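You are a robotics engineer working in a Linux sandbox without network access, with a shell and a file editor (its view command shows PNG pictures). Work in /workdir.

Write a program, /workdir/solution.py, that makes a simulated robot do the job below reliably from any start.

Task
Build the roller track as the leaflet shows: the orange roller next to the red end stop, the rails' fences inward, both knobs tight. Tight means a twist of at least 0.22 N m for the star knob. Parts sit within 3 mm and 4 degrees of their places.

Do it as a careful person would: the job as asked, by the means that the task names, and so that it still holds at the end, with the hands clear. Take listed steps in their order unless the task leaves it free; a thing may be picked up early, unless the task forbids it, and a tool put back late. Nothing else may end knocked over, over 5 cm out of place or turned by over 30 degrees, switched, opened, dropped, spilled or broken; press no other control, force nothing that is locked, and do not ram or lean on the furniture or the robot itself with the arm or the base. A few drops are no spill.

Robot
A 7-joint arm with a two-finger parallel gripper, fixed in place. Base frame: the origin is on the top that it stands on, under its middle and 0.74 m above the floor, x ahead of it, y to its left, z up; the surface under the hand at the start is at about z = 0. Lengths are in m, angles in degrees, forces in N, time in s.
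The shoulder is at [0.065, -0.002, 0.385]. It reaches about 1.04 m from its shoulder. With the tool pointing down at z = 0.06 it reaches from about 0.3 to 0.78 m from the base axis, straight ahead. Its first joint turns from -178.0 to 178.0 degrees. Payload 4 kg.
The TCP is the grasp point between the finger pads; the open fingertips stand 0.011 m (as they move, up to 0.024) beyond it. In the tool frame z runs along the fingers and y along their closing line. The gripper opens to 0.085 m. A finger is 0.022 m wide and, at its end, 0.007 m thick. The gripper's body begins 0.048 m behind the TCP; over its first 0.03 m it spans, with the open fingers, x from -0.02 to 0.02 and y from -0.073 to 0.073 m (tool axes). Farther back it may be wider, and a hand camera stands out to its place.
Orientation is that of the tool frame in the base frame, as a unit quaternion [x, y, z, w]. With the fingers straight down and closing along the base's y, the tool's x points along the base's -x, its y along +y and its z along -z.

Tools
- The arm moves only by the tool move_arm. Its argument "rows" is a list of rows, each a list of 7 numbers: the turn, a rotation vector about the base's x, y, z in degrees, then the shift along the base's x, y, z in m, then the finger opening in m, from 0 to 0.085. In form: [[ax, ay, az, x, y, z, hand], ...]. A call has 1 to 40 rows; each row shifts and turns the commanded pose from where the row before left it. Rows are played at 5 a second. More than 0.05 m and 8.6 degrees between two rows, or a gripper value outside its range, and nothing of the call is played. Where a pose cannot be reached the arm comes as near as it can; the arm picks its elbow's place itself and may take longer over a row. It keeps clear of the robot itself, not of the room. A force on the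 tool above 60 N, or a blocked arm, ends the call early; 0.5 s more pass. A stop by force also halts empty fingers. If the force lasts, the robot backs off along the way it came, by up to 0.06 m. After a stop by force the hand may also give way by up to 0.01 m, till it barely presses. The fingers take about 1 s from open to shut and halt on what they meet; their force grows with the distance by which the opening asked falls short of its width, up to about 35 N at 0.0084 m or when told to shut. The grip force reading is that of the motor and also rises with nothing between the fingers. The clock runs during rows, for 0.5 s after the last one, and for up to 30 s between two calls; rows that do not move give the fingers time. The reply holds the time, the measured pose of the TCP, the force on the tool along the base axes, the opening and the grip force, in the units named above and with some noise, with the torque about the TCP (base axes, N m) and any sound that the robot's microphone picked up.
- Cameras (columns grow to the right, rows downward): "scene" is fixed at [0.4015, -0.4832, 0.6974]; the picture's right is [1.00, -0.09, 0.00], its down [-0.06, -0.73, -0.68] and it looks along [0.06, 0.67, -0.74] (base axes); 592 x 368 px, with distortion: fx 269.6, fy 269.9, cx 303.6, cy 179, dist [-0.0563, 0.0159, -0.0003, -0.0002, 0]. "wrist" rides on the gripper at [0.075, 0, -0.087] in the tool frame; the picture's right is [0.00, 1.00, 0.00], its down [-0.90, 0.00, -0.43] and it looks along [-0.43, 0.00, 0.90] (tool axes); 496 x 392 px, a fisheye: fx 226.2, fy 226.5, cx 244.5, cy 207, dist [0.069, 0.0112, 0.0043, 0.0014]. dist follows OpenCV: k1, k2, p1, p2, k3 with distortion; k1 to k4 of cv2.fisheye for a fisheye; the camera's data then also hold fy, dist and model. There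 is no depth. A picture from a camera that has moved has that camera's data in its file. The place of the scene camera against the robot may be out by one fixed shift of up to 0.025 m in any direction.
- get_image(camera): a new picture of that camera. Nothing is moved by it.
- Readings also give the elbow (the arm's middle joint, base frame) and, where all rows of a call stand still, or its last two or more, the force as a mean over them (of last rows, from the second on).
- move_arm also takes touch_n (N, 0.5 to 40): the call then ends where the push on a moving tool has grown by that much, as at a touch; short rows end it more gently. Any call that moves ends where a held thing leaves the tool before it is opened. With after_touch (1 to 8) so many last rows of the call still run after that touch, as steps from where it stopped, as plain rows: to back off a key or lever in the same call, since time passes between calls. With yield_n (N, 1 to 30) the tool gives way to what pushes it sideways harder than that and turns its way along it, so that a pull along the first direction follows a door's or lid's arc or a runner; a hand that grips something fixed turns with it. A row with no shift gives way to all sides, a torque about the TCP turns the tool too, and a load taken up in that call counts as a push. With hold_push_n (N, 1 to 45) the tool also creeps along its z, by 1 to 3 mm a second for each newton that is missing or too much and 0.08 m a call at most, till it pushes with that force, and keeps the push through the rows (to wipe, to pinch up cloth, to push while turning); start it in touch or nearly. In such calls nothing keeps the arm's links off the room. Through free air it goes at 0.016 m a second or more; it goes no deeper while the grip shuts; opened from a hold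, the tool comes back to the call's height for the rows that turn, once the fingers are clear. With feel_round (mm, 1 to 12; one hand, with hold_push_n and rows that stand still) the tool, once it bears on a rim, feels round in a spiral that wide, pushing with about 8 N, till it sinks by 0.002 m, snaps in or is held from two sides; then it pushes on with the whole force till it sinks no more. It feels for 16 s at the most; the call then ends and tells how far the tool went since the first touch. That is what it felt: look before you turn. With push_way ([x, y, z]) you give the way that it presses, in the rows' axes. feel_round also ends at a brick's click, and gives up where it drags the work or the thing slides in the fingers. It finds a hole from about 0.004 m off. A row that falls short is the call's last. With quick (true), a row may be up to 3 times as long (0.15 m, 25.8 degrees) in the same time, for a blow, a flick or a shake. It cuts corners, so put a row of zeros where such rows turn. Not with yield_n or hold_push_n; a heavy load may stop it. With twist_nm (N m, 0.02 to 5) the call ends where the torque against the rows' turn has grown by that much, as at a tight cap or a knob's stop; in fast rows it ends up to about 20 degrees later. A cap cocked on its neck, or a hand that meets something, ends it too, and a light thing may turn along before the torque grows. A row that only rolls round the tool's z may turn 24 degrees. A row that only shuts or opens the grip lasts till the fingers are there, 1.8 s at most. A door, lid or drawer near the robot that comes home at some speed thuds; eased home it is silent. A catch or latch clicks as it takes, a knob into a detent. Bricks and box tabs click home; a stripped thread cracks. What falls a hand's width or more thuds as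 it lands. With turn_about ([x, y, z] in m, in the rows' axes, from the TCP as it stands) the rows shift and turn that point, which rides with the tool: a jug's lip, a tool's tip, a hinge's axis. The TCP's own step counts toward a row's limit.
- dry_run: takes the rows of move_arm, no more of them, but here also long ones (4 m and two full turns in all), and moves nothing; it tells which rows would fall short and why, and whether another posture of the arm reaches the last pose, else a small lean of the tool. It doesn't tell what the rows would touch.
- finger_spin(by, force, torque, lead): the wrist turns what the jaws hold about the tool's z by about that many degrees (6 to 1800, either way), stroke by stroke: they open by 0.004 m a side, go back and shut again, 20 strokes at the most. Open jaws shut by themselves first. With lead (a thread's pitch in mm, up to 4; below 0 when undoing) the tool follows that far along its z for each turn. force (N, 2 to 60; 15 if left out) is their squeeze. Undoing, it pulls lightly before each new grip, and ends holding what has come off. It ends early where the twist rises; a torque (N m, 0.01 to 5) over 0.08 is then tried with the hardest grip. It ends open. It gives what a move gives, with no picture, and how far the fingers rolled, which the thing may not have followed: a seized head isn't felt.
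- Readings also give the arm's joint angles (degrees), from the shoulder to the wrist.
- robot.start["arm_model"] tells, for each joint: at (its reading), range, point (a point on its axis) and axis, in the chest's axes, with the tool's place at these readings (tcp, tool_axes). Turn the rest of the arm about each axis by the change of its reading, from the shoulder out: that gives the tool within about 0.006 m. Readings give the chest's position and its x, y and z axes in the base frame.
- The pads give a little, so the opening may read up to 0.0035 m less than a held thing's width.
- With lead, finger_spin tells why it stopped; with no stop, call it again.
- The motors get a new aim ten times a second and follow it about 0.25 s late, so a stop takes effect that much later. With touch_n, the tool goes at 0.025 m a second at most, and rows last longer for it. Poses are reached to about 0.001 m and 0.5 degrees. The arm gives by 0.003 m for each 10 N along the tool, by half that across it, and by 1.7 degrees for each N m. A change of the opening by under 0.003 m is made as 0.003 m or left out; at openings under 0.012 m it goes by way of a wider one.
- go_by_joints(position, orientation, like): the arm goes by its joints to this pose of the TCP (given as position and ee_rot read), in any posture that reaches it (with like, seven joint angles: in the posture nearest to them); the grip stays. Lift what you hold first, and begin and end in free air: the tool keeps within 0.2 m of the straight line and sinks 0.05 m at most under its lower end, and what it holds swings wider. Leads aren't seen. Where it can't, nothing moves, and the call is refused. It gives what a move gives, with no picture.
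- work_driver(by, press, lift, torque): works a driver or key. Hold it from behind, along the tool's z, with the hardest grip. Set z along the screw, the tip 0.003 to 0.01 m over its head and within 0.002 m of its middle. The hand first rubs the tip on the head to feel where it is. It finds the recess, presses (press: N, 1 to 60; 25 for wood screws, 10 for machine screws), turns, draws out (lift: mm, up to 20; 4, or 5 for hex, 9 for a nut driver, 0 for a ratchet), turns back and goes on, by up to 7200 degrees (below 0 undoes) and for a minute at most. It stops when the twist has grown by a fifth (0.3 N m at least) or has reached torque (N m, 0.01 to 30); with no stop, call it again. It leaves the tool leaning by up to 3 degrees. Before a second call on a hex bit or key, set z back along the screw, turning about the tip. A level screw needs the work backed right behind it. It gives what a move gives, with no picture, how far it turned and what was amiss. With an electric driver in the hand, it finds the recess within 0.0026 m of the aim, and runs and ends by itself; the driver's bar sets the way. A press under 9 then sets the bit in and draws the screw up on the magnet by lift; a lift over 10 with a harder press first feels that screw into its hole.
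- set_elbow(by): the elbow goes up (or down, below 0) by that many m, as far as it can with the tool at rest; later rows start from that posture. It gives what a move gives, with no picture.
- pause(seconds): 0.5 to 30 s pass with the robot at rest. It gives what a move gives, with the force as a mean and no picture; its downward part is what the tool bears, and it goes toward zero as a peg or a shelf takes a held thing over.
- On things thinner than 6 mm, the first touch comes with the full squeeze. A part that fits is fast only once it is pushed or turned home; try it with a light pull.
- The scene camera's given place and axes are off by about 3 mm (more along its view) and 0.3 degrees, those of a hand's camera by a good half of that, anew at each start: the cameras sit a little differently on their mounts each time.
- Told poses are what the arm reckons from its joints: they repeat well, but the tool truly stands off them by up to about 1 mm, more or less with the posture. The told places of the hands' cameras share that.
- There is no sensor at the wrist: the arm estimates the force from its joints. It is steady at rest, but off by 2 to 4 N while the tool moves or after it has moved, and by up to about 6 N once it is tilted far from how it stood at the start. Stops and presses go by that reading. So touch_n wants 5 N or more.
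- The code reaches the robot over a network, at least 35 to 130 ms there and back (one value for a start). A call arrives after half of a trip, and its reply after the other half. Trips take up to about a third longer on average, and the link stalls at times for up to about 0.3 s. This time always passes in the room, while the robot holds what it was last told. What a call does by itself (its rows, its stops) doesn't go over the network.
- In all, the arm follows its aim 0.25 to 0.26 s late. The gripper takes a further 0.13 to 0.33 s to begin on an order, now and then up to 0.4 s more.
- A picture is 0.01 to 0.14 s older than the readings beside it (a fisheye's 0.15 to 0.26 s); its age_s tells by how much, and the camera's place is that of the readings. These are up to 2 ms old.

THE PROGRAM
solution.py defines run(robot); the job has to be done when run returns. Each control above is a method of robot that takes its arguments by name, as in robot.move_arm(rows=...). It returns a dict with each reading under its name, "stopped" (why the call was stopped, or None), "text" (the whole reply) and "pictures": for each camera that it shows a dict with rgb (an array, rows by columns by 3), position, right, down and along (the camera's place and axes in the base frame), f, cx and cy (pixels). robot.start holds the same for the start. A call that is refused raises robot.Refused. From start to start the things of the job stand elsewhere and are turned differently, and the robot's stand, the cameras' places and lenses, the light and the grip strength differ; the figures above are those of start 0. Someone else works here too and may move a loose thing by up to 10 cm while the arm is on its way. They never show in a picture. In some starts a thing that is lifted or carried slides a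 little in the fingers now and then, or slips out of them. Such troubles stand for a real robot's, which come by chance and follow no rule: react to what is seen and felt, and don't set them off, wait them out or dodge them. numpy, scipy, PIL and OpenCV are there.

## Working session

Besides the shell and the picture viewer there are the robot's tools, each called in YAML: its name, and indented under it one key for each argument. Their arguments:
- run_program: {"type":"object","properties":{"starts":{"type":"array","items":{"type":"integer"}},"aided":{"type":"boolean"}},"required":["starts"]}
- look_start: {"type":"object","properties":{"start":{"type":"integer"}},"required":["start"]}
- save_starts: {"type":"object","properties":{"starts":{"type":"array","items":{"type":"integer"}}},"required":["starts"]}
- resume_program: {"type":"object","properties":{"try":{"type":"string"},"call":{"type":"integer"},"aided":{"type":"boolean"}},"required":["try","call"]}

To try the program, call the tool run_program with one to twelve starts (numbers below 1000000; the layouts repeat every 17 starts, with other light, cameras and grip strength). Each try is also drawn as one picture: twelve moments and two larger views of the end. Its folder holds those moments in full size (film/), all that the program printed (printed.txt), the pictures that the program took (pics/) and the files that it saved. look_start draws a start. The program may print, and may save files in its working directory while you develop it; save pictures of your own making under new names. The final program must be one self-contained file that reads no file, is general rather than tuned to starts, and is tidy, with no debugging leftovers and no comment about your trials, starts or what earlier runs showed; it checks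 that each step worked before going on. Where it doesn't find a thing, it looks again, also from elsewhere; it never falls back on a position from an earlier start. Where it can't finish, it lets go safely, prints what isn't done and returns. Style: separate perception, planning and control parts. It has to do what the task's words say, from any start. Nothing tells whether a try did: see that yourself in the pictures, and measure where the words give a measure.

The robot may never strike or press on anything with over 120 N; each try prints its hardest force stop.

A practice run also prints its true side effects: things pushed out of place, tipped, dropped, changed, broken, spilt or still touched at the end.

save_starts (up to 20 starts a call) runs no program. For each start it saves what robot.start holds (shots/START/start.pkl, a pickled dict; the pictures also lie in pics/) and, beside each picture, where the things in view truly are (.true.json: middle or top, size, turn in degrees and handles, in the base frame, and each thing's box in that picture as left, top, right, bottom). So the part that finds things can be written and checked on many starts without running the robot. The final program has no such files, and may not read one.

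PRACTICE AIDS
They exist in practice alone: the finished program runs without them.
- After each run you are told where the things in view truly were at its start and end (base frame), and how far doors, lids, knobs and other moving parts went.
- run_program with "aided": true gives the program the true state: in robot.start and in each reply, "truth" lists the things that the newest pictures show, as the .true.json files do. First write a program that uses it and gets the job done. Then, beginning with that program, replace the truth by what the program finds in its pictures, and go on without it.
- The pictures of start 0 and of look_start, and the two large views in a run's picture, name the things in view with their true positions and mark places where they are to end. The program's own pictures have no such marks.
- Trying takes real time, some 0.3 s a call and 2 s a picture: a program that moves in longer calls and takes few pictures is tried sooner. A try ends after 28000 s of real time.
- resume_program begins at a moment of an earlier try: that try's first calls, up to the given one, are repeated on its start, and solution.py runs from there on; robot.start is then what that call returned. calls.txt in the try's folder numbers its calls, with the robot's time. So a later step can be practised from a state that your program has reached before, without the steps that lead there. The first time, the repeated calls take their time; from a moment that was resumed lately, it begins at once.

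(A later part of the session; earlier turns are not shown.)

```bash
cd /workdir && wc -l src/* && cat src/1_models.py
```

```text
  412 src/1_models.py
  410 src/2_perception.py
  205 src/3_planning.py
  212 src/4_control.py
  257 src/5_job.py
 1496 total
"""Builds the roller track: rollers into the frame, rails onto their pins, knobs screwed tight.

Parts of this file: models, perception, planning, control, and the job that ties them together.
Lengths are in m and angles in degrees; a pose is a 4 x 4 matrix.
"""
import copy
import itertools
from collections import namedtuple
from functools import lru_cache

import cv2
import numpy as np
from scipy import ndimage
from scipy.spatial.transform import Rotation

# ======================================================================================
# Models: poses, solids, and the shapes of the parts and of the hand
# ======================================================================================

UP = np.array([0.0, 0.0, 1.0])


def pose(x=0.0, y=0.0, z=0.0, yaw=0.0, pitch=0.0, roll=0.0):
    """A pose that is turned by yaw about z, then by roll about its x, then by pitch about its y."""
    result = np.eye(4)
    result[:3, :3] = Rotation.from_euler("ZXY", [yaw, roll, pitch], degrees=True).as_matrix()
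    result[:3, 3] = x, y, z
    return result


def inverse(place):
    result = np.eye(4)
    result[:3, :3] = place[:3, :3].T
    result[:3, 3] = -place[:3, :3].T @ place[:3, 3]
    return result


def transform(place, points):
    return np.asarray(points) @ place[:3, :3].T + place[:3, 3]


def shifted(place, shift):
    result = place.copy()
    result[:3, 3] += shift
    return result


def nudged(place, step):
    """The pose after a shift and a turn (a rotation vector), both in its own axes."""
    change = np.eye(4)
    change[:3, :3] = Rotation.from_rotvec(step[3:], degrees=True).as_matrix()
    change[:3, 3] = step[:3]
    return place @ change


def offset(start, end):
    """The step for which nudged(start, step) is end."""
    change = inverse(start) @ end
    return np.r_[change[:3, 3], Rotation.from_matrix(change[:3, :3]).as_rotvec(degrees=True)]


def heading(place):
    return np.degrees(np.arctan2(place[1, 0], place[0, 0]))


def wrap(angle, period=360.0):
    return (angle + period / 2) % period - period / 2


def unit(vectors):
    return vectors / (np.linalg.norm(vectors, axis=-1, keepdims=True) + 1e-12)


def spread(half, spacing):
    """The middles of the even steps, none longer than spacing, from -half to half."""
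    count = max(1, int(np.ceil(2 * half / spacing - 0.05)))
    return (2 * np.arange(count) + 1 - count) * half / count


def beyond(excesses):
    """The distance from a solid (below 0: inside), given how far points are past its faces in each direction."""
    return np.sqrt(sum(np.maximum(excess, 0) ** 2 for excess in excesses)) + np.minimum(np.max(excesses, axis=0), 0)


class Box:
    """A block. traced tells which of its edges perception follows: "all", "top" or None."""

    def __init__(self, x, y, z, material, side=None, traced=None, place=None):
        low, high = np.sort([x, y, z], axis=1).T
        self.half = (high - low) / 2
        self.place = (np.eye(4) if place is None else place) @ pose(*(low + high) / 2)
        self.material, self.side, self.traced = material, side or material, traced

    def hit(self, eye, rays):
        """How far each ray goes till it enters (inf: it misses), and whether it enters by the top."""
        rays = np.where(np.abs(rays) < 1e-9, 1e-9, rays)
        near = (-np.sign(rays) * self.half - eye) / rays
        far = (np.sign(rays) * self.half - eye) / rays
        enter = near.max(axis=1)
        depth = np.where((enter <= far.min(axis=1)) & (enter > 0), enter, np.inf)
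        return depth, (near[:, 2] == enter) & (rays[:, 2] < 0)

    def distance(self, points):
        return beyond([np.abs(points[:, axis]) - self.half[axis] for axis in range(3)])

    def edges(self, eye, spacing):
        """Points on the traced edges, and the edges' directions there."""
        points, directions = [], []
        for axis, first, second in itertools.product(range(3), (-1, 1), (-1, 1)):
            corner = np.insert([first, second], axis, 0) * self.half
            if self.traced == "all" or corner[2] > 0:
                direction = np.eye(3)[axis]
                points.append(corner + np.outer(spread(self.half[axis], spacing), direction))
                directions.append(np.tile(direction, (len(points[-1]), 1)))
        return np.vstack(points), np.vstack(directions)

    def shell(self, spacing):
        """Points all over the surface."""
        grid = np.meshgrid(*[np.linspace(-h, h, int(np.ceil(2 * h / spacing)) + 1) for h in self.half])
        points = np.stack(grid, axis=-1).reshape(-1, 3)
        return points[(np.abs(points) > self.half - 1e-9).any(axis=1)]


class Rod:
    """A cylinder along the z of its place."""

    def __init__(self, radius, z, material, traced=None, place=None):
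        self.radius, self.half = radius, abs(z[1] - z[0]) / 2
        self.place = (np.eye(4) if place is None else place) @ pose(z=(z[0] + z[1]) / 2)
        self.material, self.side, self.traced = material, material, traced

    def rim(self, angles):
        return self.radius * np.stack([np.cos(angles), np.sin(angles), 0 * angles], axis=-1)

    def crossing(self, eye, rays):
        """Where each ray enters and leaves the cylinder, and whether it enters by an end."""
        along = np.where(np.abs(rays[:, 2]) < 1e-9, 1e-9, rays[:, 2])
        near, far = (-np.sign(along) * self.half - eye[2]) / along, (np.sign(along) * self.half - eye[2]) / along
        square = (rays[:, :2] ** 2).sum(axis=1) + 1e-12
        middle = -(rays[:, :2] @ eye[:2]) / square
        chord = middle ** 2 - (eye[:2] @ eye[:2] - self.radius ** 2) / square
        root = np.sqrt(np.maximum(chord, 0))
        enter, leave = np.maximum(near, middle - root), np.minimum(far, middle + root)
        return np.where((chord > 0) & (enter <= leave) & (enter > 0), enter, np.inf), leave, near == enter

    def hit(self, eye, rays):
        enter, _, by_end = self.crossing(eye, rays)
        return enter, by_end

    def distance(self, points):
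        return beyond([np.hypot(points[:, 0], points[:, 1]) - self.radius, np.abs(points[:, 2]) - self.half])

    def grazed(self, eye):
        """The angles round the rim at which sight lines graze the mantle."""
        away = np.hypot(eye[0], eye[1])
        if away <= self.radius:
            return np.zeros(0)
        return np.arctan2(eye[1], eye[0]) + np.array([-1, 1]) * np.arccos(self.radius / away)

    def edges(self, eye, spacing):
        count = max(12, int(4 * np.pi * self.radius / spacing))
        angles = np.linspace(0, 2 * np.pi, count, endpoint=False)
        rim, tangent = self.rim(angles), unit(self.rim(angles + 1e-3) - self.rim(angles - 1e-3))
        points, directions = [rim + self.half * UP], [tangent]
        if self.traced == "all":
            lines = (self.rim(self.grazed(eye))[:, None] + np.outer(spread(self.half, spacing), UP)).reshape(-1, 3)
            points += [rim - self.half * UP, lines]
            directions += [tangent, np.tile(UP, (len(lines), 1))]
        return np.vstack(points), np.vstack(directions)

    def shell(self, spacing):
        angles = np.linspace(0, 2 * np.pi, max(12, int(2 * np.pi * self.radius / spacing)), endpoint=False)
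        levels = np.linspace(-self.half, self.half, int(np.ceil(2 * self.half / spacing)) + 1)
        return (self.rim(angles)[:, None] + np.outer(levels, UP)).reshape(-1, 3)


class Hole(Rod):
    """A hole through a plate: it shows where a sight line passes both of its ends."""

    def hit(self, eye, rays):
        enter, leave, by_end = self.crossing(eye, rays)
        return np.where(by_end & (np.abs(eye[2] + leave * rays[:, 2]) > self.half - 1e-6), enter, np.inf), by_end

    def edges(self, eye, spacing):
        points, directions = super().edges(eye, spacing)
        to_near_end = (np.sign(eye[2]) * self.half - points[:, 2]) / (eye[2] - points[:, 2])
        return points + (eye - points) * to_near_end[:, None], directions


class Star(Rod):
    """The knob's head: a prism with six lobes, one of them along x."""

    def reach(self, angles):
        return self.radius - KNOB_NOTCH * (0.5 - 0.5 * np.cos(6 * angles)) ** 0.75

    def rim(self, angles):
        return self.reach(angles)[..., None] * np.stack([np.cos(angles), np.sin(angles), 0 * angles], axis=-1)

    def hit(self, eye, rays):
        enter, leave, by_end = self.crossing(eye, rays)
        near = np.isfinite(enter)
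        depths = enter[near, None] + (leave - enter)[near, None] * np.linspace(0, 1, 16)
        x, y = (eye[i] + depths * rays[near, i, None] for i in (0, 1))
        enter[near] = np.where(np.hypot(x, y) <= self.reach(np.arctan2(y, x)), depths, np.inf).min(axis=1)
        return enter, by_end

    def grazed(self, eye):
        angles = np.radians(np.arange(360.0))
        rim = self.rim(angles)
        facing = np.cross(self.rim(angles + 1e-3) - rim, eye - rim)[:, 2] > 0
        return angles[facing != np.roll(facing, 1)]


class Body:
    """A rigid thing: its kind, its solids and its pose in the base frame."""

    def __init__(self, kind, solids, spacing=0.004):
        self.kind, self.solids, self.spacing, self.pose = kind, solids, spacing, np.eye(4)
        points = self.shell(0.1)
        self.bounds = Box(*zip(points.min(axis=0) - 0.002, points.max(axis=0) + 0.002), None)

    def at(self, place):
        moved = copy.copy(self)
        moved.pose = place
        return moved

    @property
    def position(self):
        return self.pose[:3, 3]

    def distance(self, points):
        """How far each point is from the body (below 0: inside); farther points get a lower bound."""
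        local = transform(inverse(self.pose), points)
        result = self.bounds.distance(local - self.bounds.place[:3, 3])
        near = result < 0.035
        if near.any():
            local = local[near]
            result[near] = np.min([solid.distance(transform(inverse(solid.place), local)) for solid in self.solids], axis=0)
        return result

    def edges(self, eye):
        """Points on the traced edges as seen from eye, and the edges' directions, in the body's frame."""
        points, directions = [], []
        for solid in self.solids:
            if solid.traced:
                on_edge, along = solid.edges(transform(inverse(self.pose @ solid.place), eye), self.spacing)
                points.append(transform(solid.place, on_edge))
                directions.append(along @ solid.place[:3, :3].T)
        return np.vstack(points), np.vstack(directions)

    def shell(self, spacing):
        """Points all over the surface, in the body's frame."""
        return np.vstack([transform(solid.place, solid.shell(spacing)) for solid in self.solids])


# The frame's origin is on the bench under its middle; its x points to the red end stop.
BEAM_TOP = 0.046
SLOTS = (-0.120, -0.064, -0.008, 0.048, 0.104)
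AXLE_HEIGHT = 0.038
STUD_LINE = 0.102
STUD_TOP = 0.0625
PIN_SPAN = 0.110

# A roller's origin is its middle, and its x is its axis.
ROLLER_RADIUS = 0.015
RACK_TOP = 0.004

# A rail's origin is on its underside at the middle hole; its x runs along it, and its fence is on the -y side.
RAIL_PLATE = 0.003
FENCE_LINE = -0.021
FENCE_TOP = 0.025

# A knob's origin is in the middle of its underside.
KNOB_TOP = 0.038
KNOB_NOTCH = 0.004
KNOB_WIDTH = 0.0325
THREAD_PITCH = 0.00125
THREAD_LENGTH = 0.0075


def make_frame():
    solids = [Box((0.147, 0.150), (-0.0787, 0.0787), (0.016, 0.0782), "red", traced="all"),
              Box((0.137, 0.150), (-0.079, 0.079), (0.016, 0.020), "red"),
              Box((0.110, 0.140), (-0.094, 0.094), (0, 0.016), "bright", "wood", "top"),
              Box((-0.140, -0.110), (-0.094, 0.094), (0, 0.016), "bright", "wood")]
    borders = [-0.1485] + [slot + sign * 0.0064 for slot in SLOTS for sign in (-1, 1)] + [0.1485]
    for sign in (-1, 1):
        strip = (sign * 0.080, sign * 0.094)
        solids += [Box((-0.150, 0.150), (sign * 0.094, sign * 0.1178), (0, BEAM_TOP), "bright", "wood", "top"),
                   Box((borders[0], borders[-1]), strip, (0.018, 0.034), "black"),
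                   Rod(0.004, (BEAM_TOP, STUD_TOP), "steel", place=pose(y=sign * STUD_LINE))]
        solids += [Box(borders[i:i + 2], strip, (0.034, BEAM_TOP), "dark", "black", "top") for i in range(0, 12, 2)]
        solids += [Rod(0.0025, (BEAM_TOP, 0.053), "steel", place=pose(x, sign * STUD_LINE)) for x in (-PIN_SPAN, PIN_SPAN)]
    return Body("frame", solids, 0.005)


def make_track(parts):
    """The frame with parts that are posed in its axes. A rail's outline is followed in place of the beam under it."""
    covered = [np.sign(part.position[1]) for part in parts if part.kind == "rail"]
    solids = []
    for body in [FRAME] + parts:
        for solid in map(copy.copy, body.solids):
            solid.place = body.pose @ solid.place
            if body is FRAME:
                followed = np.sign(solid.place[1, 3]) not in covered
            else:
                followed = solid.material == "yellow"
            solid.traced = solid.traced if followed else None
            solids.append(solid)
    return Body("frame", solids, FRAME.spacing)


def make_roller(material):
    along = pose(pitch=90)
    solids = [Rod(ROLLER_RADIUS, (-0.075, 0.075), material, "all", along)]
    for sign in (-1, 1):
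        solids += [Rod(0.0146, (sign * 0.075, sign * 0.0779), "dark", "all", along),
                   Rod(0.004, (sign * 0.0779, sign * 0.091), "steel", "all", along)]
    return Body(material + " roller", solids)


def make_rack():
    """The piece of the dark rack under and beside one roller, in that roller's frame."""
    return Body("rack", [Box((-0.057, 0.057), (-0.07, 0.07), (-ROLLER_RADIUS - RACK_TOP, -ROLLER_RADIUS), "unknown")])


def make_rail():
    solids = [Box((-0.14, 0.14), (-0.0225, 0.015), (0, RAIL_PLATE), "yellow", traced="all"),
              Box((-0.14, 0.14), (-0.0225, -0.0196), (0, FENCE_TOP), "yellow", traced="all")]
    solids += [Hole(radius, (-1e-5, RAIL_PLATE + 1e-5), "hole", "all", pose(x))
               for x, radius in ((-PIN_SPAN, 0.003), (0, 0.0045), (PIN_SPAN, 0.003))]
    return Body("rail", solids)


def make_knob():
    return Body("knob", [Star(0.0187, (0.0258, KNOB_TOP), "dark", "all"),
                         Rod(0.0088, (0.002, 0.0258), "dark", "all"),
                         Rod(0.012, (0, 0.002), "steel")], 0.003)


def make_leaflet():
    """Its origin is under the middle of the board's lower edge, and the board leans back toward x."""
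    board = Box((0, 0.004), (-0.21, 0.21), (0, 0.297), "bright", traced="all", place=pose(z=0.007, pitch=30))
    return Body("leaflet", [board, Box((0.02, 0.19), (-0.2, 0.2), (0, 0.005), "wood")], 0.01)


def make_stand():
    """The robot's own stand and lowest links."""
    return Body("stand", [Box((-0.09, 0.12), (-0.13, 0.215), (0.067, 0.1), "dark"),
                          Rod(0.1, (0, 0.067), "dark"),
                          Rod(0.05, (0.1, 0.44), "bright", place=pose(0.06)),
                          Rod(0.03, (0.1, 1.0), "dark", place=pose(-0.06, 0.17))])


WIDE_OPEN = 0.085


def fingertip(opening):
    """How far the fingertips stand beyond the TCP; they swing on links 0.0575 long."""
    return np.sqrt(0.0575 ** 2 - (opening / 2 - 0.0057) ** 2) - 0.033


def link(start, end, half_width, half_thickness):
    """A bar of the hand between two points given as (y, z) in the tool frame."""
    dy, dz = np.subtract(end, start)
    return Box((-half_width, half_width), (-half_thickness, half_thickness),
               (-0.7 * half_thickness, np.hypot(dy, dz) + 0.7 * half_thickness), "unknown",
               place=pose(0, *start, roll=np.degrees(np.arctan2(-dy, dz))))


@lru_cache(maxsize=64)
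def make_hand(opening):
    """The gripper with its cameras and the wrist, in the tool frame."""
    pad, tip = opening / 2, fingertip(opening)
    solids = [Box((-0.02, 0.02), (-0.038, 0.038), (-0.078, -0.052), "unknown"),
              Rod(0.038, (-0.15, -0.075), "unknown"),
              Rod(0.045, (-0.33, -0.15), "unknown"),
              Box((-0.015, 0.015), (-0.015, 0.015), (-0.032, -0.001), "unknown", place=pose(0.075, 0, -0.087, pitch=-25.5)),
              Box((0.03, 0.085), (-0.047, 0.047), (-0.19, -0.13), "unknown"),
              Box((-0.058, -0.035), (-0.022, 0.022), (-0.135, -0.085), "unknown")]
    for sign in (-1, 1):
        knuckle, elbow = (sign * (pad + 0.0075), tip - 0.0445), (sign * (pad + 0.0255), tip - 0.051)
        solids += [Box((-0.011, 0.011), (sign * pad, sign * (pad + 0.007)), (tip - 0.0375, tip), "unknown"),
                   link((sign * (pad + 0.007), tip - 0.019), (sign * (pad + 0.013), tip - 0.044), 0.008, 0.005),
                   link(knuckle, elbow, 0.008, 0.0065),
                   link(knuckle, (sign * 0.0132, -0.0775), 0.0195, 0.006),
                   link(elbow, (sign * (0.055 + 0.17 * pad), -0.065 - 0.5 * pad), 0.0135, 0.006)]
    return Body("hand", solids)


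class Pad(Box):
    """A finger's pad. Only its edges at the tip and its inner rear edge stand out against the bench."""

    def edges(self, eye, spacing):
        points, directions = super().edges(eye, spacing)
        inner = points[:, 1] * self.place[1, 3] < 0
        rear = inner & (points[:, 0] < 0) & (directions[:, 2] > 0)
        square = (np.abs(points[:, 0]) < self.half[0] - 0.003) | (points[:, 2] < self.half[2] - 0.003) | (directions[:, 1] > 0)
        keep = ((points[:, 2] == self.half[2]) | rear) & square
        return points[keep], directions[keep]


def make_fingers(opening):
    """The two finger pads alone, for finding where the hand camera truly sits."""
    pad, tip = opening / 2, fingertip(opening) - 0.0007
    return Body("fingers", [Pad((-0.0101, 0.0093), (sign * pad, sign * (pad + 0.007)), (tip - 0.0375, tip), "dark", traced="all")
                            for sign in (-1, 1)], 0.001)


FRAME, RAIL, KNOB, LEAFLET, STAND = make_frame(), make_rail(), make_knob(), make_leaflet(), make_stand()
STEEL_ROLLER, ORANGE_ROLLER, RACK = make_roller("steel"), make_roller("orange"), make_rack()
```

```bash
cd /workdir && cat src/2_perception.py
```

```text
# ======================================================================================
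# Perception: pictures, fitting a model's edges to them, and searching the bench
# ======================================================================================

WOOD = np.array([0.86, 0.78, 0.66])

# Three cues, each a mix of red, green and blue: lightness, warmth and redness. Bare wood has neither of the last two.
LIGHT, WARM, RED = range(3)
CUE_MIX = np.array([[0.3, 0.5, 0.2], [0.5, 0.5, -1.24], [1.0, -1.1, 0.0]])

# The materials by rank, each with its rough colour and the cue that tells it from those further down.
MATERIALS = {
    "unknown": ((0.15, 0.15, 0.15), LIGHT),
    "yellow": ((0.85, 0.72, 0.24), WARM),
    "red": ((0.62, 0.17, 0.15), RED),
    "orange": ((0.88, 0.52, 0.22), WARM),
    "black": ((0.17, 0.17, 0.17), LIGHT),
    "dark": ((0.32, 0.32, 0.32), LIGHT),
    "steel": ((0.58, 0.57, 0.56), LIGHT),
    "hole": ((0.45, 0.40, 0.34), LIGHT),
    "bright": ((0.85, 0.85, 0.85), WARM),
    "wood": (WOOD, LIGHT),
}
RANK = {name: rank for rank, name in enumerate(MATERIALS)}
MATERIAL_CUE = np.array([cue for _, cue in MATERIALS.values()])
MATERIAL_LEVELS = np.array([colour for colour, _ in MATERIALS.values()]) @ CUE_MIX.T

Fit = namedtuple("Fit", "body support seen")
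Mount = namedtuple("Mount", "told error")  # the camera's told pose in the tool frame, and how far off that it truly is


def cast(bodies, eye, rays):
    """The depth and the material that each ray meets first; wood where it meets no body."""
    depth, material = np.full(len(rays), np.inf), np.full(len(rays), RANK["wood"])
    for body in bodies:
        to_middle = transform(body.pose, body.bounds.place[:3, 3]) - eye
        near = np.flatnonzero(to_middle @ to_middle - (rays @ to_middle) ** 2 < body.bounds.half @ body.bounds.half)
        for solid in body.solids if len(near) else ():
            place = body.pose @ solid.place
            enter, by_top = solid.hit(transform(inverse(place), eye), rays[near] @ place[:3, :3])
            nearer = enter < depth[near]
            depth[near[nearer]] = enter[nearer]
            material[near[nearer]] = np.where(by_top[nearer], RANK[solid.material], RANK[solid.side])
    return depth, material


def camera_pose(picture):
    """The camera's pose as it is told: x to the picture's right, y down it, z along the view."""
    result = pose(*picture["position"])
    result[:3, :3] = Rotation.from_matrix([picture["right"], picture["down"], picture["along"]]).as_matrix().T
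    return result


class View:
    """A picture of the hand's fisheye camera, with its colours balanced on the bench's wood."""

    FIELD = 1.12  # radians from the axis, up to which the picture is used

    def __init__(self, picture, opening, mount):
        told = camera_pose(picture)
        self.tool, self.opening = told @ inverse(mount.told), opening
        self.eye, self.axes = told[:3, 3] + self.tool[:3, :3] @ mount.error, told[:3, :3].T
        self.focal = np.array([picture["f"], picture.get("fy", picture["f"])])
        self.centre = np.array([picture["cx"], picture["cy"]])
        self.lens = np.r_[np.asarray(picture["dist"])[3::-1], 1.0]
        self.size = np.array(picture["rgb"].shape[1::-1])
        self.hand = make_hand(round(opening, 3)).at(self.tool)
        self.colours = self.balance(picture["rgb"].astype(np.float32))
        self.cues = (self.colours @ CUE_MIX.T).astype(np.float32)

    @staticmethod
    def balance(rgb):
        pixels = rgb[::3, ::3].reshape(-1, 3)
        saturation = 1 - pixels[:, 2] / (pixels[:, 0] + 1)
        woody = pixels[(saturation > 0.1) & (saturation < 0.42) & (pixels[:, 1] > 90) & (pixels[:, 0] >= pixels[:, 1])]
        return rgb * (WOOD / np.median(woody, axis=0) if len(woody) > 200 else 1 / 255)

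    def project(self, points):
        """The pixels of points in the base frame, and whether each is inside the picture."""
        local = (points - self.eye) @ self.axes.T
        angle = np.arctan2(np.hypot(local[..., 0], local[..., 1]), local[..., 2])
        pixels = self.centre + self.focal * unit(local[..., :2]) * (angle * np.polyval(self.lens, angle ** 2))[..., None]
        return pixels, (angle < self.FIELD) & ((pixels > 3) & (pixels < self.size - 4)).all(axis=-1)

    def rays(self, pixels):
        flat = (pixels - self.centre) / self.focal
        angle = bent = np.linalg.norm(flat, axis=-1, keepdims=True)
        for _ in range(12):
            angle = bent / np.polyval(self.lens, angle ** 2)
        return np.concatenate([unit(flat) * np.sin(angle), np.cos(angle)], axis=-1) @ self.axes

    def sample(self, image, pixels):
        x, y = pixels[..., 0].astype(np.float32), pixels[..., 1].astype(np.float32)
        return cv2.remap(image, x, y, cv2.INTER_LINEAR, borderMode=cv2.BORDER_REPLICATE)


class Probes:
    """Short lines across a body's visible edges in one view, and how much the picture steps along each."""

    STEP = 0.5

    def __init__(self, view, body, others, reach):
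        local, directions = body.edges(view.eye)
        points, directions = transform(body.pose, local), directions @ body.pose[:3, :3].T
        pixels, inside = view.project(points)
        along = view.project(points + 1e-4 * directions)[0] - pixels
        across = unit(along[:, ::-1] * [1, -1])
        distance = np.linalg.norm(points - view.eye, axis=1)
        inside &= np.linalg.norm(along, axis=1) > 0.25e-4 * view.focal[0] / distance

        bodies = [body] + list(others) + ([] if body.kind == "fingers" else [view.hand])
        flanks = [pixels + side * across for side in (0.9, -0.9, 3.5, -3.5)]
        depth, material = (found.reshape(4, -1) for found in cast(bodies, view.eye, view.rays(np.vstack(flanks))))
        cue = MATERIAL_CUE[material[:2].min(axis=0)]
        contrast = MATERIAL_LEVELS[material[0], cue] - MATERIAL_LEVELS[material[1], cue]
        exposed = cast(bodies, view.eye, unit(points - view.eye))[0] > distance - 0.0006
        keep = inside & exposed & (np.abs(contrast) > 0.1) & (material != RANK["unknown"]).all(axis=0)

        self.index, self.local, self.pixels, self.across = np.flatnonzero(keep), local[keep], pixels[keep], across[keep]
        self.shifts = np.arange(-reach, reach + 0.1, self.STEP)
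        self.steps = self.read(view, cue[keep], contrast[keep])
        self.levers = np.stack([((view.project(transform(nudged(body.pose, step), self.local))[0] - self.pixels)
                                 * self.across).sum(axis=1) / step.sum()
                                for step in np.diag([1e-5] * 3 + [1e-3] * 3)], axis=1)

    def read(self, view, cue, contrast):
        """The step in each probe's cue over two pixels, as a share of the contrast that is expected there."""
        if not len(cue):
            return np.zeros((0, len(self.shifts)))
        shifts = np.arange(self.shifts[0] - 1, self.shifts[-1] + 1.1, self.STEP)
        line = self.pixels[:, None] + shifts[:, None] * self.across[:, None]
        beside = 0.8 * self.across[:, None, ::-1] * [1, -1]
        levels = sum(view.sample(view.cues, line + side * beside) for side in (-1, 0, 1))[np.arange(len(cue)), :, cue] / 3
        return (levels[:, 4:] - levels[:, :-4]) / contrast[:, None]

    def peaks(self):
        """How far along each probe its edge lies, and whether there is one."""
        steps = self.steps
        crest = (steps[:, 1:-1] >= steps[:, :-2]) & (steps[:, 1:-1] > steps[:, 2:])
        merit = crest * steps[:, 1:-1] * (1 - 0.6 * (self.shifts[1:-1] / self.shifts[-1]) ** 2)
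        best, rows = merit.argmax(axis=1) + 1, np.arange(len(steps))
        before, top, after = (steps[rows, best + i] for i in (-1, 0, 1))
        between = 0.5 * (before - after) / np.minimum(before - 2 * top + after, -1e-6)
        return self.shifts[best] + self.STEP * np.clip(between, -0.5, 0.5), crest[rows, best - 1] & (top > 0.18)


def coarse_step(probes, slack):
    """Tries steps on a grid over the three freest ways to move, and returns the one that lays most edges right."""
    levers, steps = np.vstack([p.levers for p in probes]), np.vstack([p.steps for p in probes])
    some = slice(None, None, 1 + len(levers) // 300)
    levers, steps = levers[some], np.pad(np.clip(steps[some], 0, 0.5), ((0, 0), (1, 1)))
    steps = ndimage.maximum_filter1d(steps, 3, axis=1)
    reach = probes[0].shifts[-1]
    pixels_per_unit = np.percentile(np.abs(levers), 90, axis=0) + 1e-9
    spans = np.minimum(2.5 * slack * pixels_per_unit, reach)
    free = np.argsort(-spans)[:3]
    ranges = [np.linspace(-span, span, 2 * int(span / 1.2) + 1) / scale if way in free and span > 1.2 else [0.0]
              for way, (span, scale) in enumerate(zip(spans, pixels_per_unit))]
    trials = np.stack(np.meshgrid(*ranges), axis=-1).reshape(-1, 6)
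    columns = np.clip(np.rint((trials @ levers.T + reach) / Probes.STEP) + 1, 0, steps.shape[1] - 1).astype(int)
    merit = steps[np.arange(len(levers)), columns].mean(axis=1) - 0.002 * ((trials / slack) ** 2).sum(axis=1)
    return trials[merit.argmax()]


def fit(body, views, others, slack, reach=10):
    """Moves the body, within about slack of its pose, till its edges lie on those in the views.

    slack holds three shifts and three turns in the body's axes; reach is how many pixels off it may be.
    The result's support is the share of the edges in sight that were found, and seen is their number.
    """
    slack, guess = np.asarray(slack, float), body.pose
    support, seen = 0.0, 0
    for stage, stage_reach in enumerate((reach, 3.0, 2.0, 2.0)):
        probes = [Probes(view, body, others, stage_reach) for view in views]
        levers = np.vstack([p.levers for p in probes])
        seen = len(levers)
        if seen < 12:
            return Fit(body, 0.0, seen)
        if stage == 0:
            body = body.at(nudged(body.pose, coarse_step(probes, slack)))
            continue
        misses, found = (np.concatenate(column) for column in zip(*[p.peaks() for p in probes]))
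        step, drift = np.zeros(6), offset(guess, body.pose)
        for _ in range(6):
            weights = found / (1 + ((misses - levers @ step) / (0.25 * stage_reach)) ** 2)
            normal = (levers.T * weights) @ levers + np.diag(slack ** -2.0)
            step = np.linalg.solve(normal, (levers.T * weights) @ misses - drift / slack ** 2)
        body = body.at(nudged(body.pose, step))
        support = np.mean(found & (np.abs(misses - levers @ step) < 0.8))
    return Fit(body, support, seen)


def calibrate(shots):
    """Finds the hand camera's mount from (picture, told tool pose) pairs that show the open fingers."""
    mounts = [inverse(tool) @ camera_pose(picture) for picture, tool in shots]
    told = nudged(mounts[0], np.mean([offset(mounts[0], mount) for mount in mounts], axis=0))
    errors = []
    for picture, _ in shots:
        view = View(picture, WIDE_OPEN, Mount(told, np.zeros(3)))
        found = fit(make_fingers(WIDE_OPEN).at(view.tool), [view], [], [0.002] * 3 + [0.01] * 3, reach=12)
        if found.support > 0.75:
            errors.append(offset(found.body.pose, view.tool)[:3])
    return Mount(told, np.median(errors, axis=0) if errors else np.zeros(3))


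def ramp(values, start, end):
    return np.clip((values - start) / (end - start), 0, 1)


def tones(view):
    """For each pixel, how well it passes for each of the tones that the patterns are made of."""
    red, green, blue = np.moveaxis(cv2.GaussianBlur(view.colours, (0, 0), 0.6) + 0.02, -1, 0)
    light = view.cues[..., LIGHT]
    grey = ramp(red / blue, 1.19, 1.10)
    yellow = ramp(blue / green, 0.70, 0.60) * ramp(red / green, 1.52, 1.40)
    orange = ramp(blue / green, 0.80, 0.68) * ramp(red / green, 1.22, 1.32) * ramp(red / green, 2.4, 2.1)
    crimson = ramp(red / green, 1.6, 1.9) * ramp(blue / green, 0.60, 0.72)
    plain = 1 - np.maximum.reduce([yellow, orange, crimson])
    dark = ramp(light, 0.58, 0.45) * plain
    bare = (1 - grey) * plain * (1 - dark)
    return {"dark": dark, "pale": 1 - dark, "metal": grey * ramp(light, 0.35, 0.55), "yellow": yellow, "orange": orange,
            "red": cv2.dilate(crimson, np.ones((3, 3))), "bare": bare, "covered": 1 - bare,
            "dull": plain, "paper": grey * ramp(light, 0.55, 0.7), "ground": np.maximum(bare, ramp(light, 0.62, 0.42))}


def spots(xs, ys):
    return np.array(list(itertools.product(xs, ys)))


def ring(radius, count):
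    angles = np.linspace(0, 2 * np.pi, count, endpoint=False)
    return radius * np.stack([np.cos(angles), np.sin(angles)], axis=1)


# How each thing looks from above: groups of points, each with its tone and its height. The search starts from every
# place that has the first group's tone. Then come the turn after which the look repeats, and the least score.
Pattern = namedtuple("Pattern", "groups period least")


def roller_pattern(tone):
    return Pattern([(tone, 0.025, spots([-0.05, 0.0, 0.05], [0.0])),
                    ("bare", 0.02, spots([-0.092, 0.092], [-0.013, 0.013])),
                    (tone, 0.025, spots(spread(0.075, 0.015), [-0.005, 0.005])),
                    ("ground", 0.02, spots(spread(0.075, 0.025), [-0.021, 0.021]))], 180, 0.45)


PATTERNS = {
    "frame": Pattern([("red", 0.05, spots([0.148], spread(0.075, 0.03))),
                      ("dark", BEAM_TOP, spots(spread(0.14, 0.03), [-0.085, 0.085])),
                      ("pale", BEAM_TOP, spots(spread(0.14, 0.03), [-0.102, 0.102])),
                      ("pale", BEAM_TOP, spots([-0.162, 0.162], [-0.087, 0.087]))], 360, 0.25),
    "leaflet": Pattern([("covered", 0.007, spots([0.006], [-0.2, 0.0, 0.2])),
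                        ("bare", 0.007, spots([-0.007], [-0.19, -0.1, 0.0, 0.1, 0.19])),
                        ("bare", 0.007, spots([0.002], [-0.226, 0.226])),
                        ("covered", 0.007, spots([0.006, 0.02], spread(0.2, 0.04))),
                        ("paper", 0.007, spots([0.01], spread(0.2, 0.04)))], 360, 0.25),
    "steel roller": roller_pattern("metal"),
    "orange roller": roller_pattern("orange"),
    "rail": Pattern([("yellow", 0.008, spots([-0.125, 0.0, 0.125], [0.0])),
                     ("yellow", 0.008, spots(spread(0.135, 0.03), [-0.012, 0.012])),
                     ("dull", 0.008, spots([-0.155, 0.155], [-0.01, 0.01]))], 180, 0.6),
    "knob": Pattern([("dark", 0.032, ring(0.006, 3)), ("pale", 0.032, ring(0.028, 12)), ("dark", 0.032, ring(0.012, 8)),
                     ("pale", 0.032, ring(0.036, 12))], 1, 0.45),
}


class Mosaic:
    """The bench from above, pieced together from the nearest of some views."""

    CELL = 0.0025

    def __init__(self, views):
        self.views, self.levels = views, {}
        eyes = np.array([view.eye for view in views])
        margin = 1.2 * eyes[:, 2].max()
        self.corner = eyes[:, :2].min(axis=0) - margin
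        self.shape = np.ceil((eyes[:, :2].max(axis=0) + margin - self.corner) / self.CELL).astype(int)
        self.tones = [tones(view) for view in views]
        self.hidden = [self.hidden_pixels(view) for view in views]

    @staticmethod
    def hidden_pixels(view):
        width, height = view.size
        pixels = np.stack(np.meshgrid(np.arange(1.5, width, 4), np.arange(1.5, height, 4)), axis=-1)
        depth = cast([view.hand, STAND], view.eye, view.rays(pixels.reshape(-1, 2)))[0]
        coarse = cv2.dilate(np.isfinite(depth).reshape(pixels.shape[:2]).astype(np.uint8), np.ones((3, 3)))
        return cv2.resize(coarse, (int(width), int(height)), interpolation=cv2.INTER_NEAREST)

    def level(self, height):
        """For each cell at that height, the view that shows it best (-1: none) and its pixel there."""
        if height not in self.levels:
            cells = np.stack(np.indices(self.shape), axis=-1) * self.CELL + self.corner
            points = np.dstack([cells, np.full(self.shape, height)])
            source, pixels, nearest = np.full(self.shape, -1), np.zeros_like(cells), np.full(self.shape, np.inf)
            for index, view in enumerate(self.views):
                found, inside = view.project(points)
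                distance = np.linalg.norm(points - view.eye, axis=-1)
                better = inside & (view.sample(self.hidden[index], found) == 0) & (distance < np.minimum(nearest, 2 * view.eye[2]))
                source[better], pixels[better], nearest[better] = index, found[better], distance[better]
            self.levels[height] = source, pixels
        return self.levels[height]

    def layer(self, tone, height):
        """That tone's map at that height; nan where no view shows the place."""
        source, pixels = self.level(height)
        layer = np.full(self.shape, np.nan, np.float32)
        for index, view in enumerate(self.views):
            layer[source == index] = view.sample(self.tones[index][tone], pixels)[source == index]
        layer[[0, -1]] = layer[:, [0, -1]] = np.nan
        return layer

    def in_the_open(self, cells, height, bodies):
        """Those of the cells that the bodies neither fill nor hide."""
        points = np.c_[cells * self.CELL + self.corner, np.full(len(cells), height)]
        source, free = self.level(height)[0][tuple(cells.T)], np.ones(len(cells), bool)
        for index, view in enumerate(self.views):
            sight = points[source == index] - view.eye
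            free[source == index] = cast(bodies, view.eye, unit(sight))[0] > np.linalg.norm(sight, axis=1) + 0.012
        return cells[free]

    def matches(self, pattern, count, others):
        """The poses on the bench at which the pattern fits best, the best first."""
        layers = [self.layer(tone, height) for tone, height, _ in pattern.groups]
        seeds = self.in_the_open(2 * np.argwhere(layers[0][::2, ::2] > 0.5), pattern.groups[0][1], others)
        anchor = pattern.groups[0][2].mean(axis=0)
        found = []
        for yaw in np.arange(0, pattern.period, 2.0):
            turn = pose(yaw=yaw)[:2, :2]
            cells, score = seeds, np.ones(len(seeds))
            for layer, (_, _, points) in zip(layers, pattern.groups):
                where = np.clip(cells[:, None] + np.rint((points - anchor) @ turn.T / self.CELL).astype(int), 0, self.shape - 1)
                score = score * np.nan_to_num(layer[where[..., 0], where[..., 1]], nan=0.7).mean(axis=1)
                cells, score = cells[score > pattern.least], score[score > pattern.least]
            found.append(np.c_[cells * self.CELL + self.corner - turn @ anchor, np.full(len(cells), yaw), score])
        found, best = np.vstack(found), []
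        while len(found) and len(best) < count:
            x, y, yaw, _ = found[found[:, 3].argmax()]
            best.append(pose(x, y, 0, yaw))
            found = found[np.hypot(found[:, 0] - x, found[:, 1] - y) > 0.025]
        return best


MODELS = {body.kind: body for body in (FRAME, LEAFLET, ORANGE_ROLLER, RAIL, KNOB, STEEL_ROLLER)}

# For each kind: the ways in which it may lie on a pose that its pattern gave; how unsure a rough pose of it is, how far
# it may have slid in the fingers, and how far it may have settled when let go; the least support that counts as seen.
Looks = namedtuple("Looks", "lies rough slid settled least")
ROLLER_LOOKS = Looks([pose(z=0.018)], [0.005, 0.005, 0.002, 0.01, 0.3, 3], [0.005, 0.0004, 0.003, 0.01, 3, 0.4],
                     [0.002, 0.002, 0.002, 0.01, 0.7, 1], 0.5)
LOOKS = {
    "frame": Looks([pose()], [0.006, 0.006, 0.001, 0.1, 0.1, 2], None, None, 0.55),
    "leaflet": Looks([pose()], [0.005, 0.008, 0.001, 0.1, 0.1, 1.5], None, None, 0.6),
    "steel roller": ROLLER_LOOKS,
    "orange roller": ROLLER_LOOKS,
    "rail": Looks([pose(yaw=yaw) @ pose(y=0.004) for yaw in (0, 180)], [0.006, 0.006, 0.0007, 0.1, 0.1, 2],
                  [0.005, 0.0004, 0.003, 0.5, 3, 0.4], [0.002, 0.002, 0.002, 0.5, 0.7, 1], 0.65),
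    "knob": Looks([pose(yaw=yaw) for yaw in (0, 20, 40)], [0.004, 0.004, 0.0007, 0.1, 0.1, 8],
                  [0.002, 0.0004, 0.002, 0.5, 2, 1], [0.002, 0.002, 0.003, 1, 1, 6], 0.65),
}


def overlap(body, others):
    points = transform(body.pose, body.shell(0.01))
    return any(other.distance(points).min() < -0.004 or other.kind == body.kind
               and np.linalg.norm(other.position - body.position) < 0.02 for other in others)


def share_in_sight(view, body, others):
    points = transform(body.pose, body.shell(0.04))[::3]
    sight = points - view.eye
    free = cast([view.hand] + list(others), view.eye, unit(sight))[0] > np.linalg.norm(sight, axis=1)
    return np.mean(view.project(points)[1] & free)


def clearest(views, body, others):
    return max(views, key=lambda view: share_in_sight(view, body, others) ** 2 / np.linalg.norm(body.position - view.eye))


def refit(body, view, others, reach=10):
    """Fits a body that is roughly known, and that rests on something, to one view."""
    rack = [RACK.at(body.pose)] if "roller" in body.kind and body.position[2] < 0.025 else []
    return fit(body, [view], list(others) + rack, LOOKS[body.kind].rough, reach)


def fit_held(part, view, others):
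    """Fits a part in the fingers. It is taken to have slid only where that lays clearly more of its edges right."""
    slack = np.array(LOOKS[part.kind].slid)
    firm = fit(part, [view], others, np.minimum(slack, [0.001, 0.0004, 0.0006, 0.4, 0.3, 0.4]), reach=4)
    slid = fit(part, [view], others, slack, reach=16)
    return slid if slid.support > firm.support + 0.06 else firm


def search(mosaic, kind, count, others):
    """Up to count things of that kind that the mosaic's views show, apart from the other bodies."""
    sure, doubtful = [], []
    for place in mosaic.matches(PATTERNS[kind], count + 8, others):
        known, guesses = list(others) + sure, [MODELS[kind].at(place @ lie) for lie in LOOKS[kind].lies]
        if len(sure) < count and not overlap(guesses[0], known):
            view = clearest(mosaic.views, guesses[0], known)
            best = max((refit(guess, view, known) for guess in guesses), key=lambda result: result.support)
            if best.support > 0.85 and not overlap(best.body, known):
                sure.append(best.body)
            elif best.support > LOOKS[kind].least:
                doubtful.append(best)
    for result in sorted(doubtful, key=lambda result: -result.support):
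        if len(sure) < count and not overlap(result.body, list(others) + sure):
            sure.append(result.body)
    return sure
```

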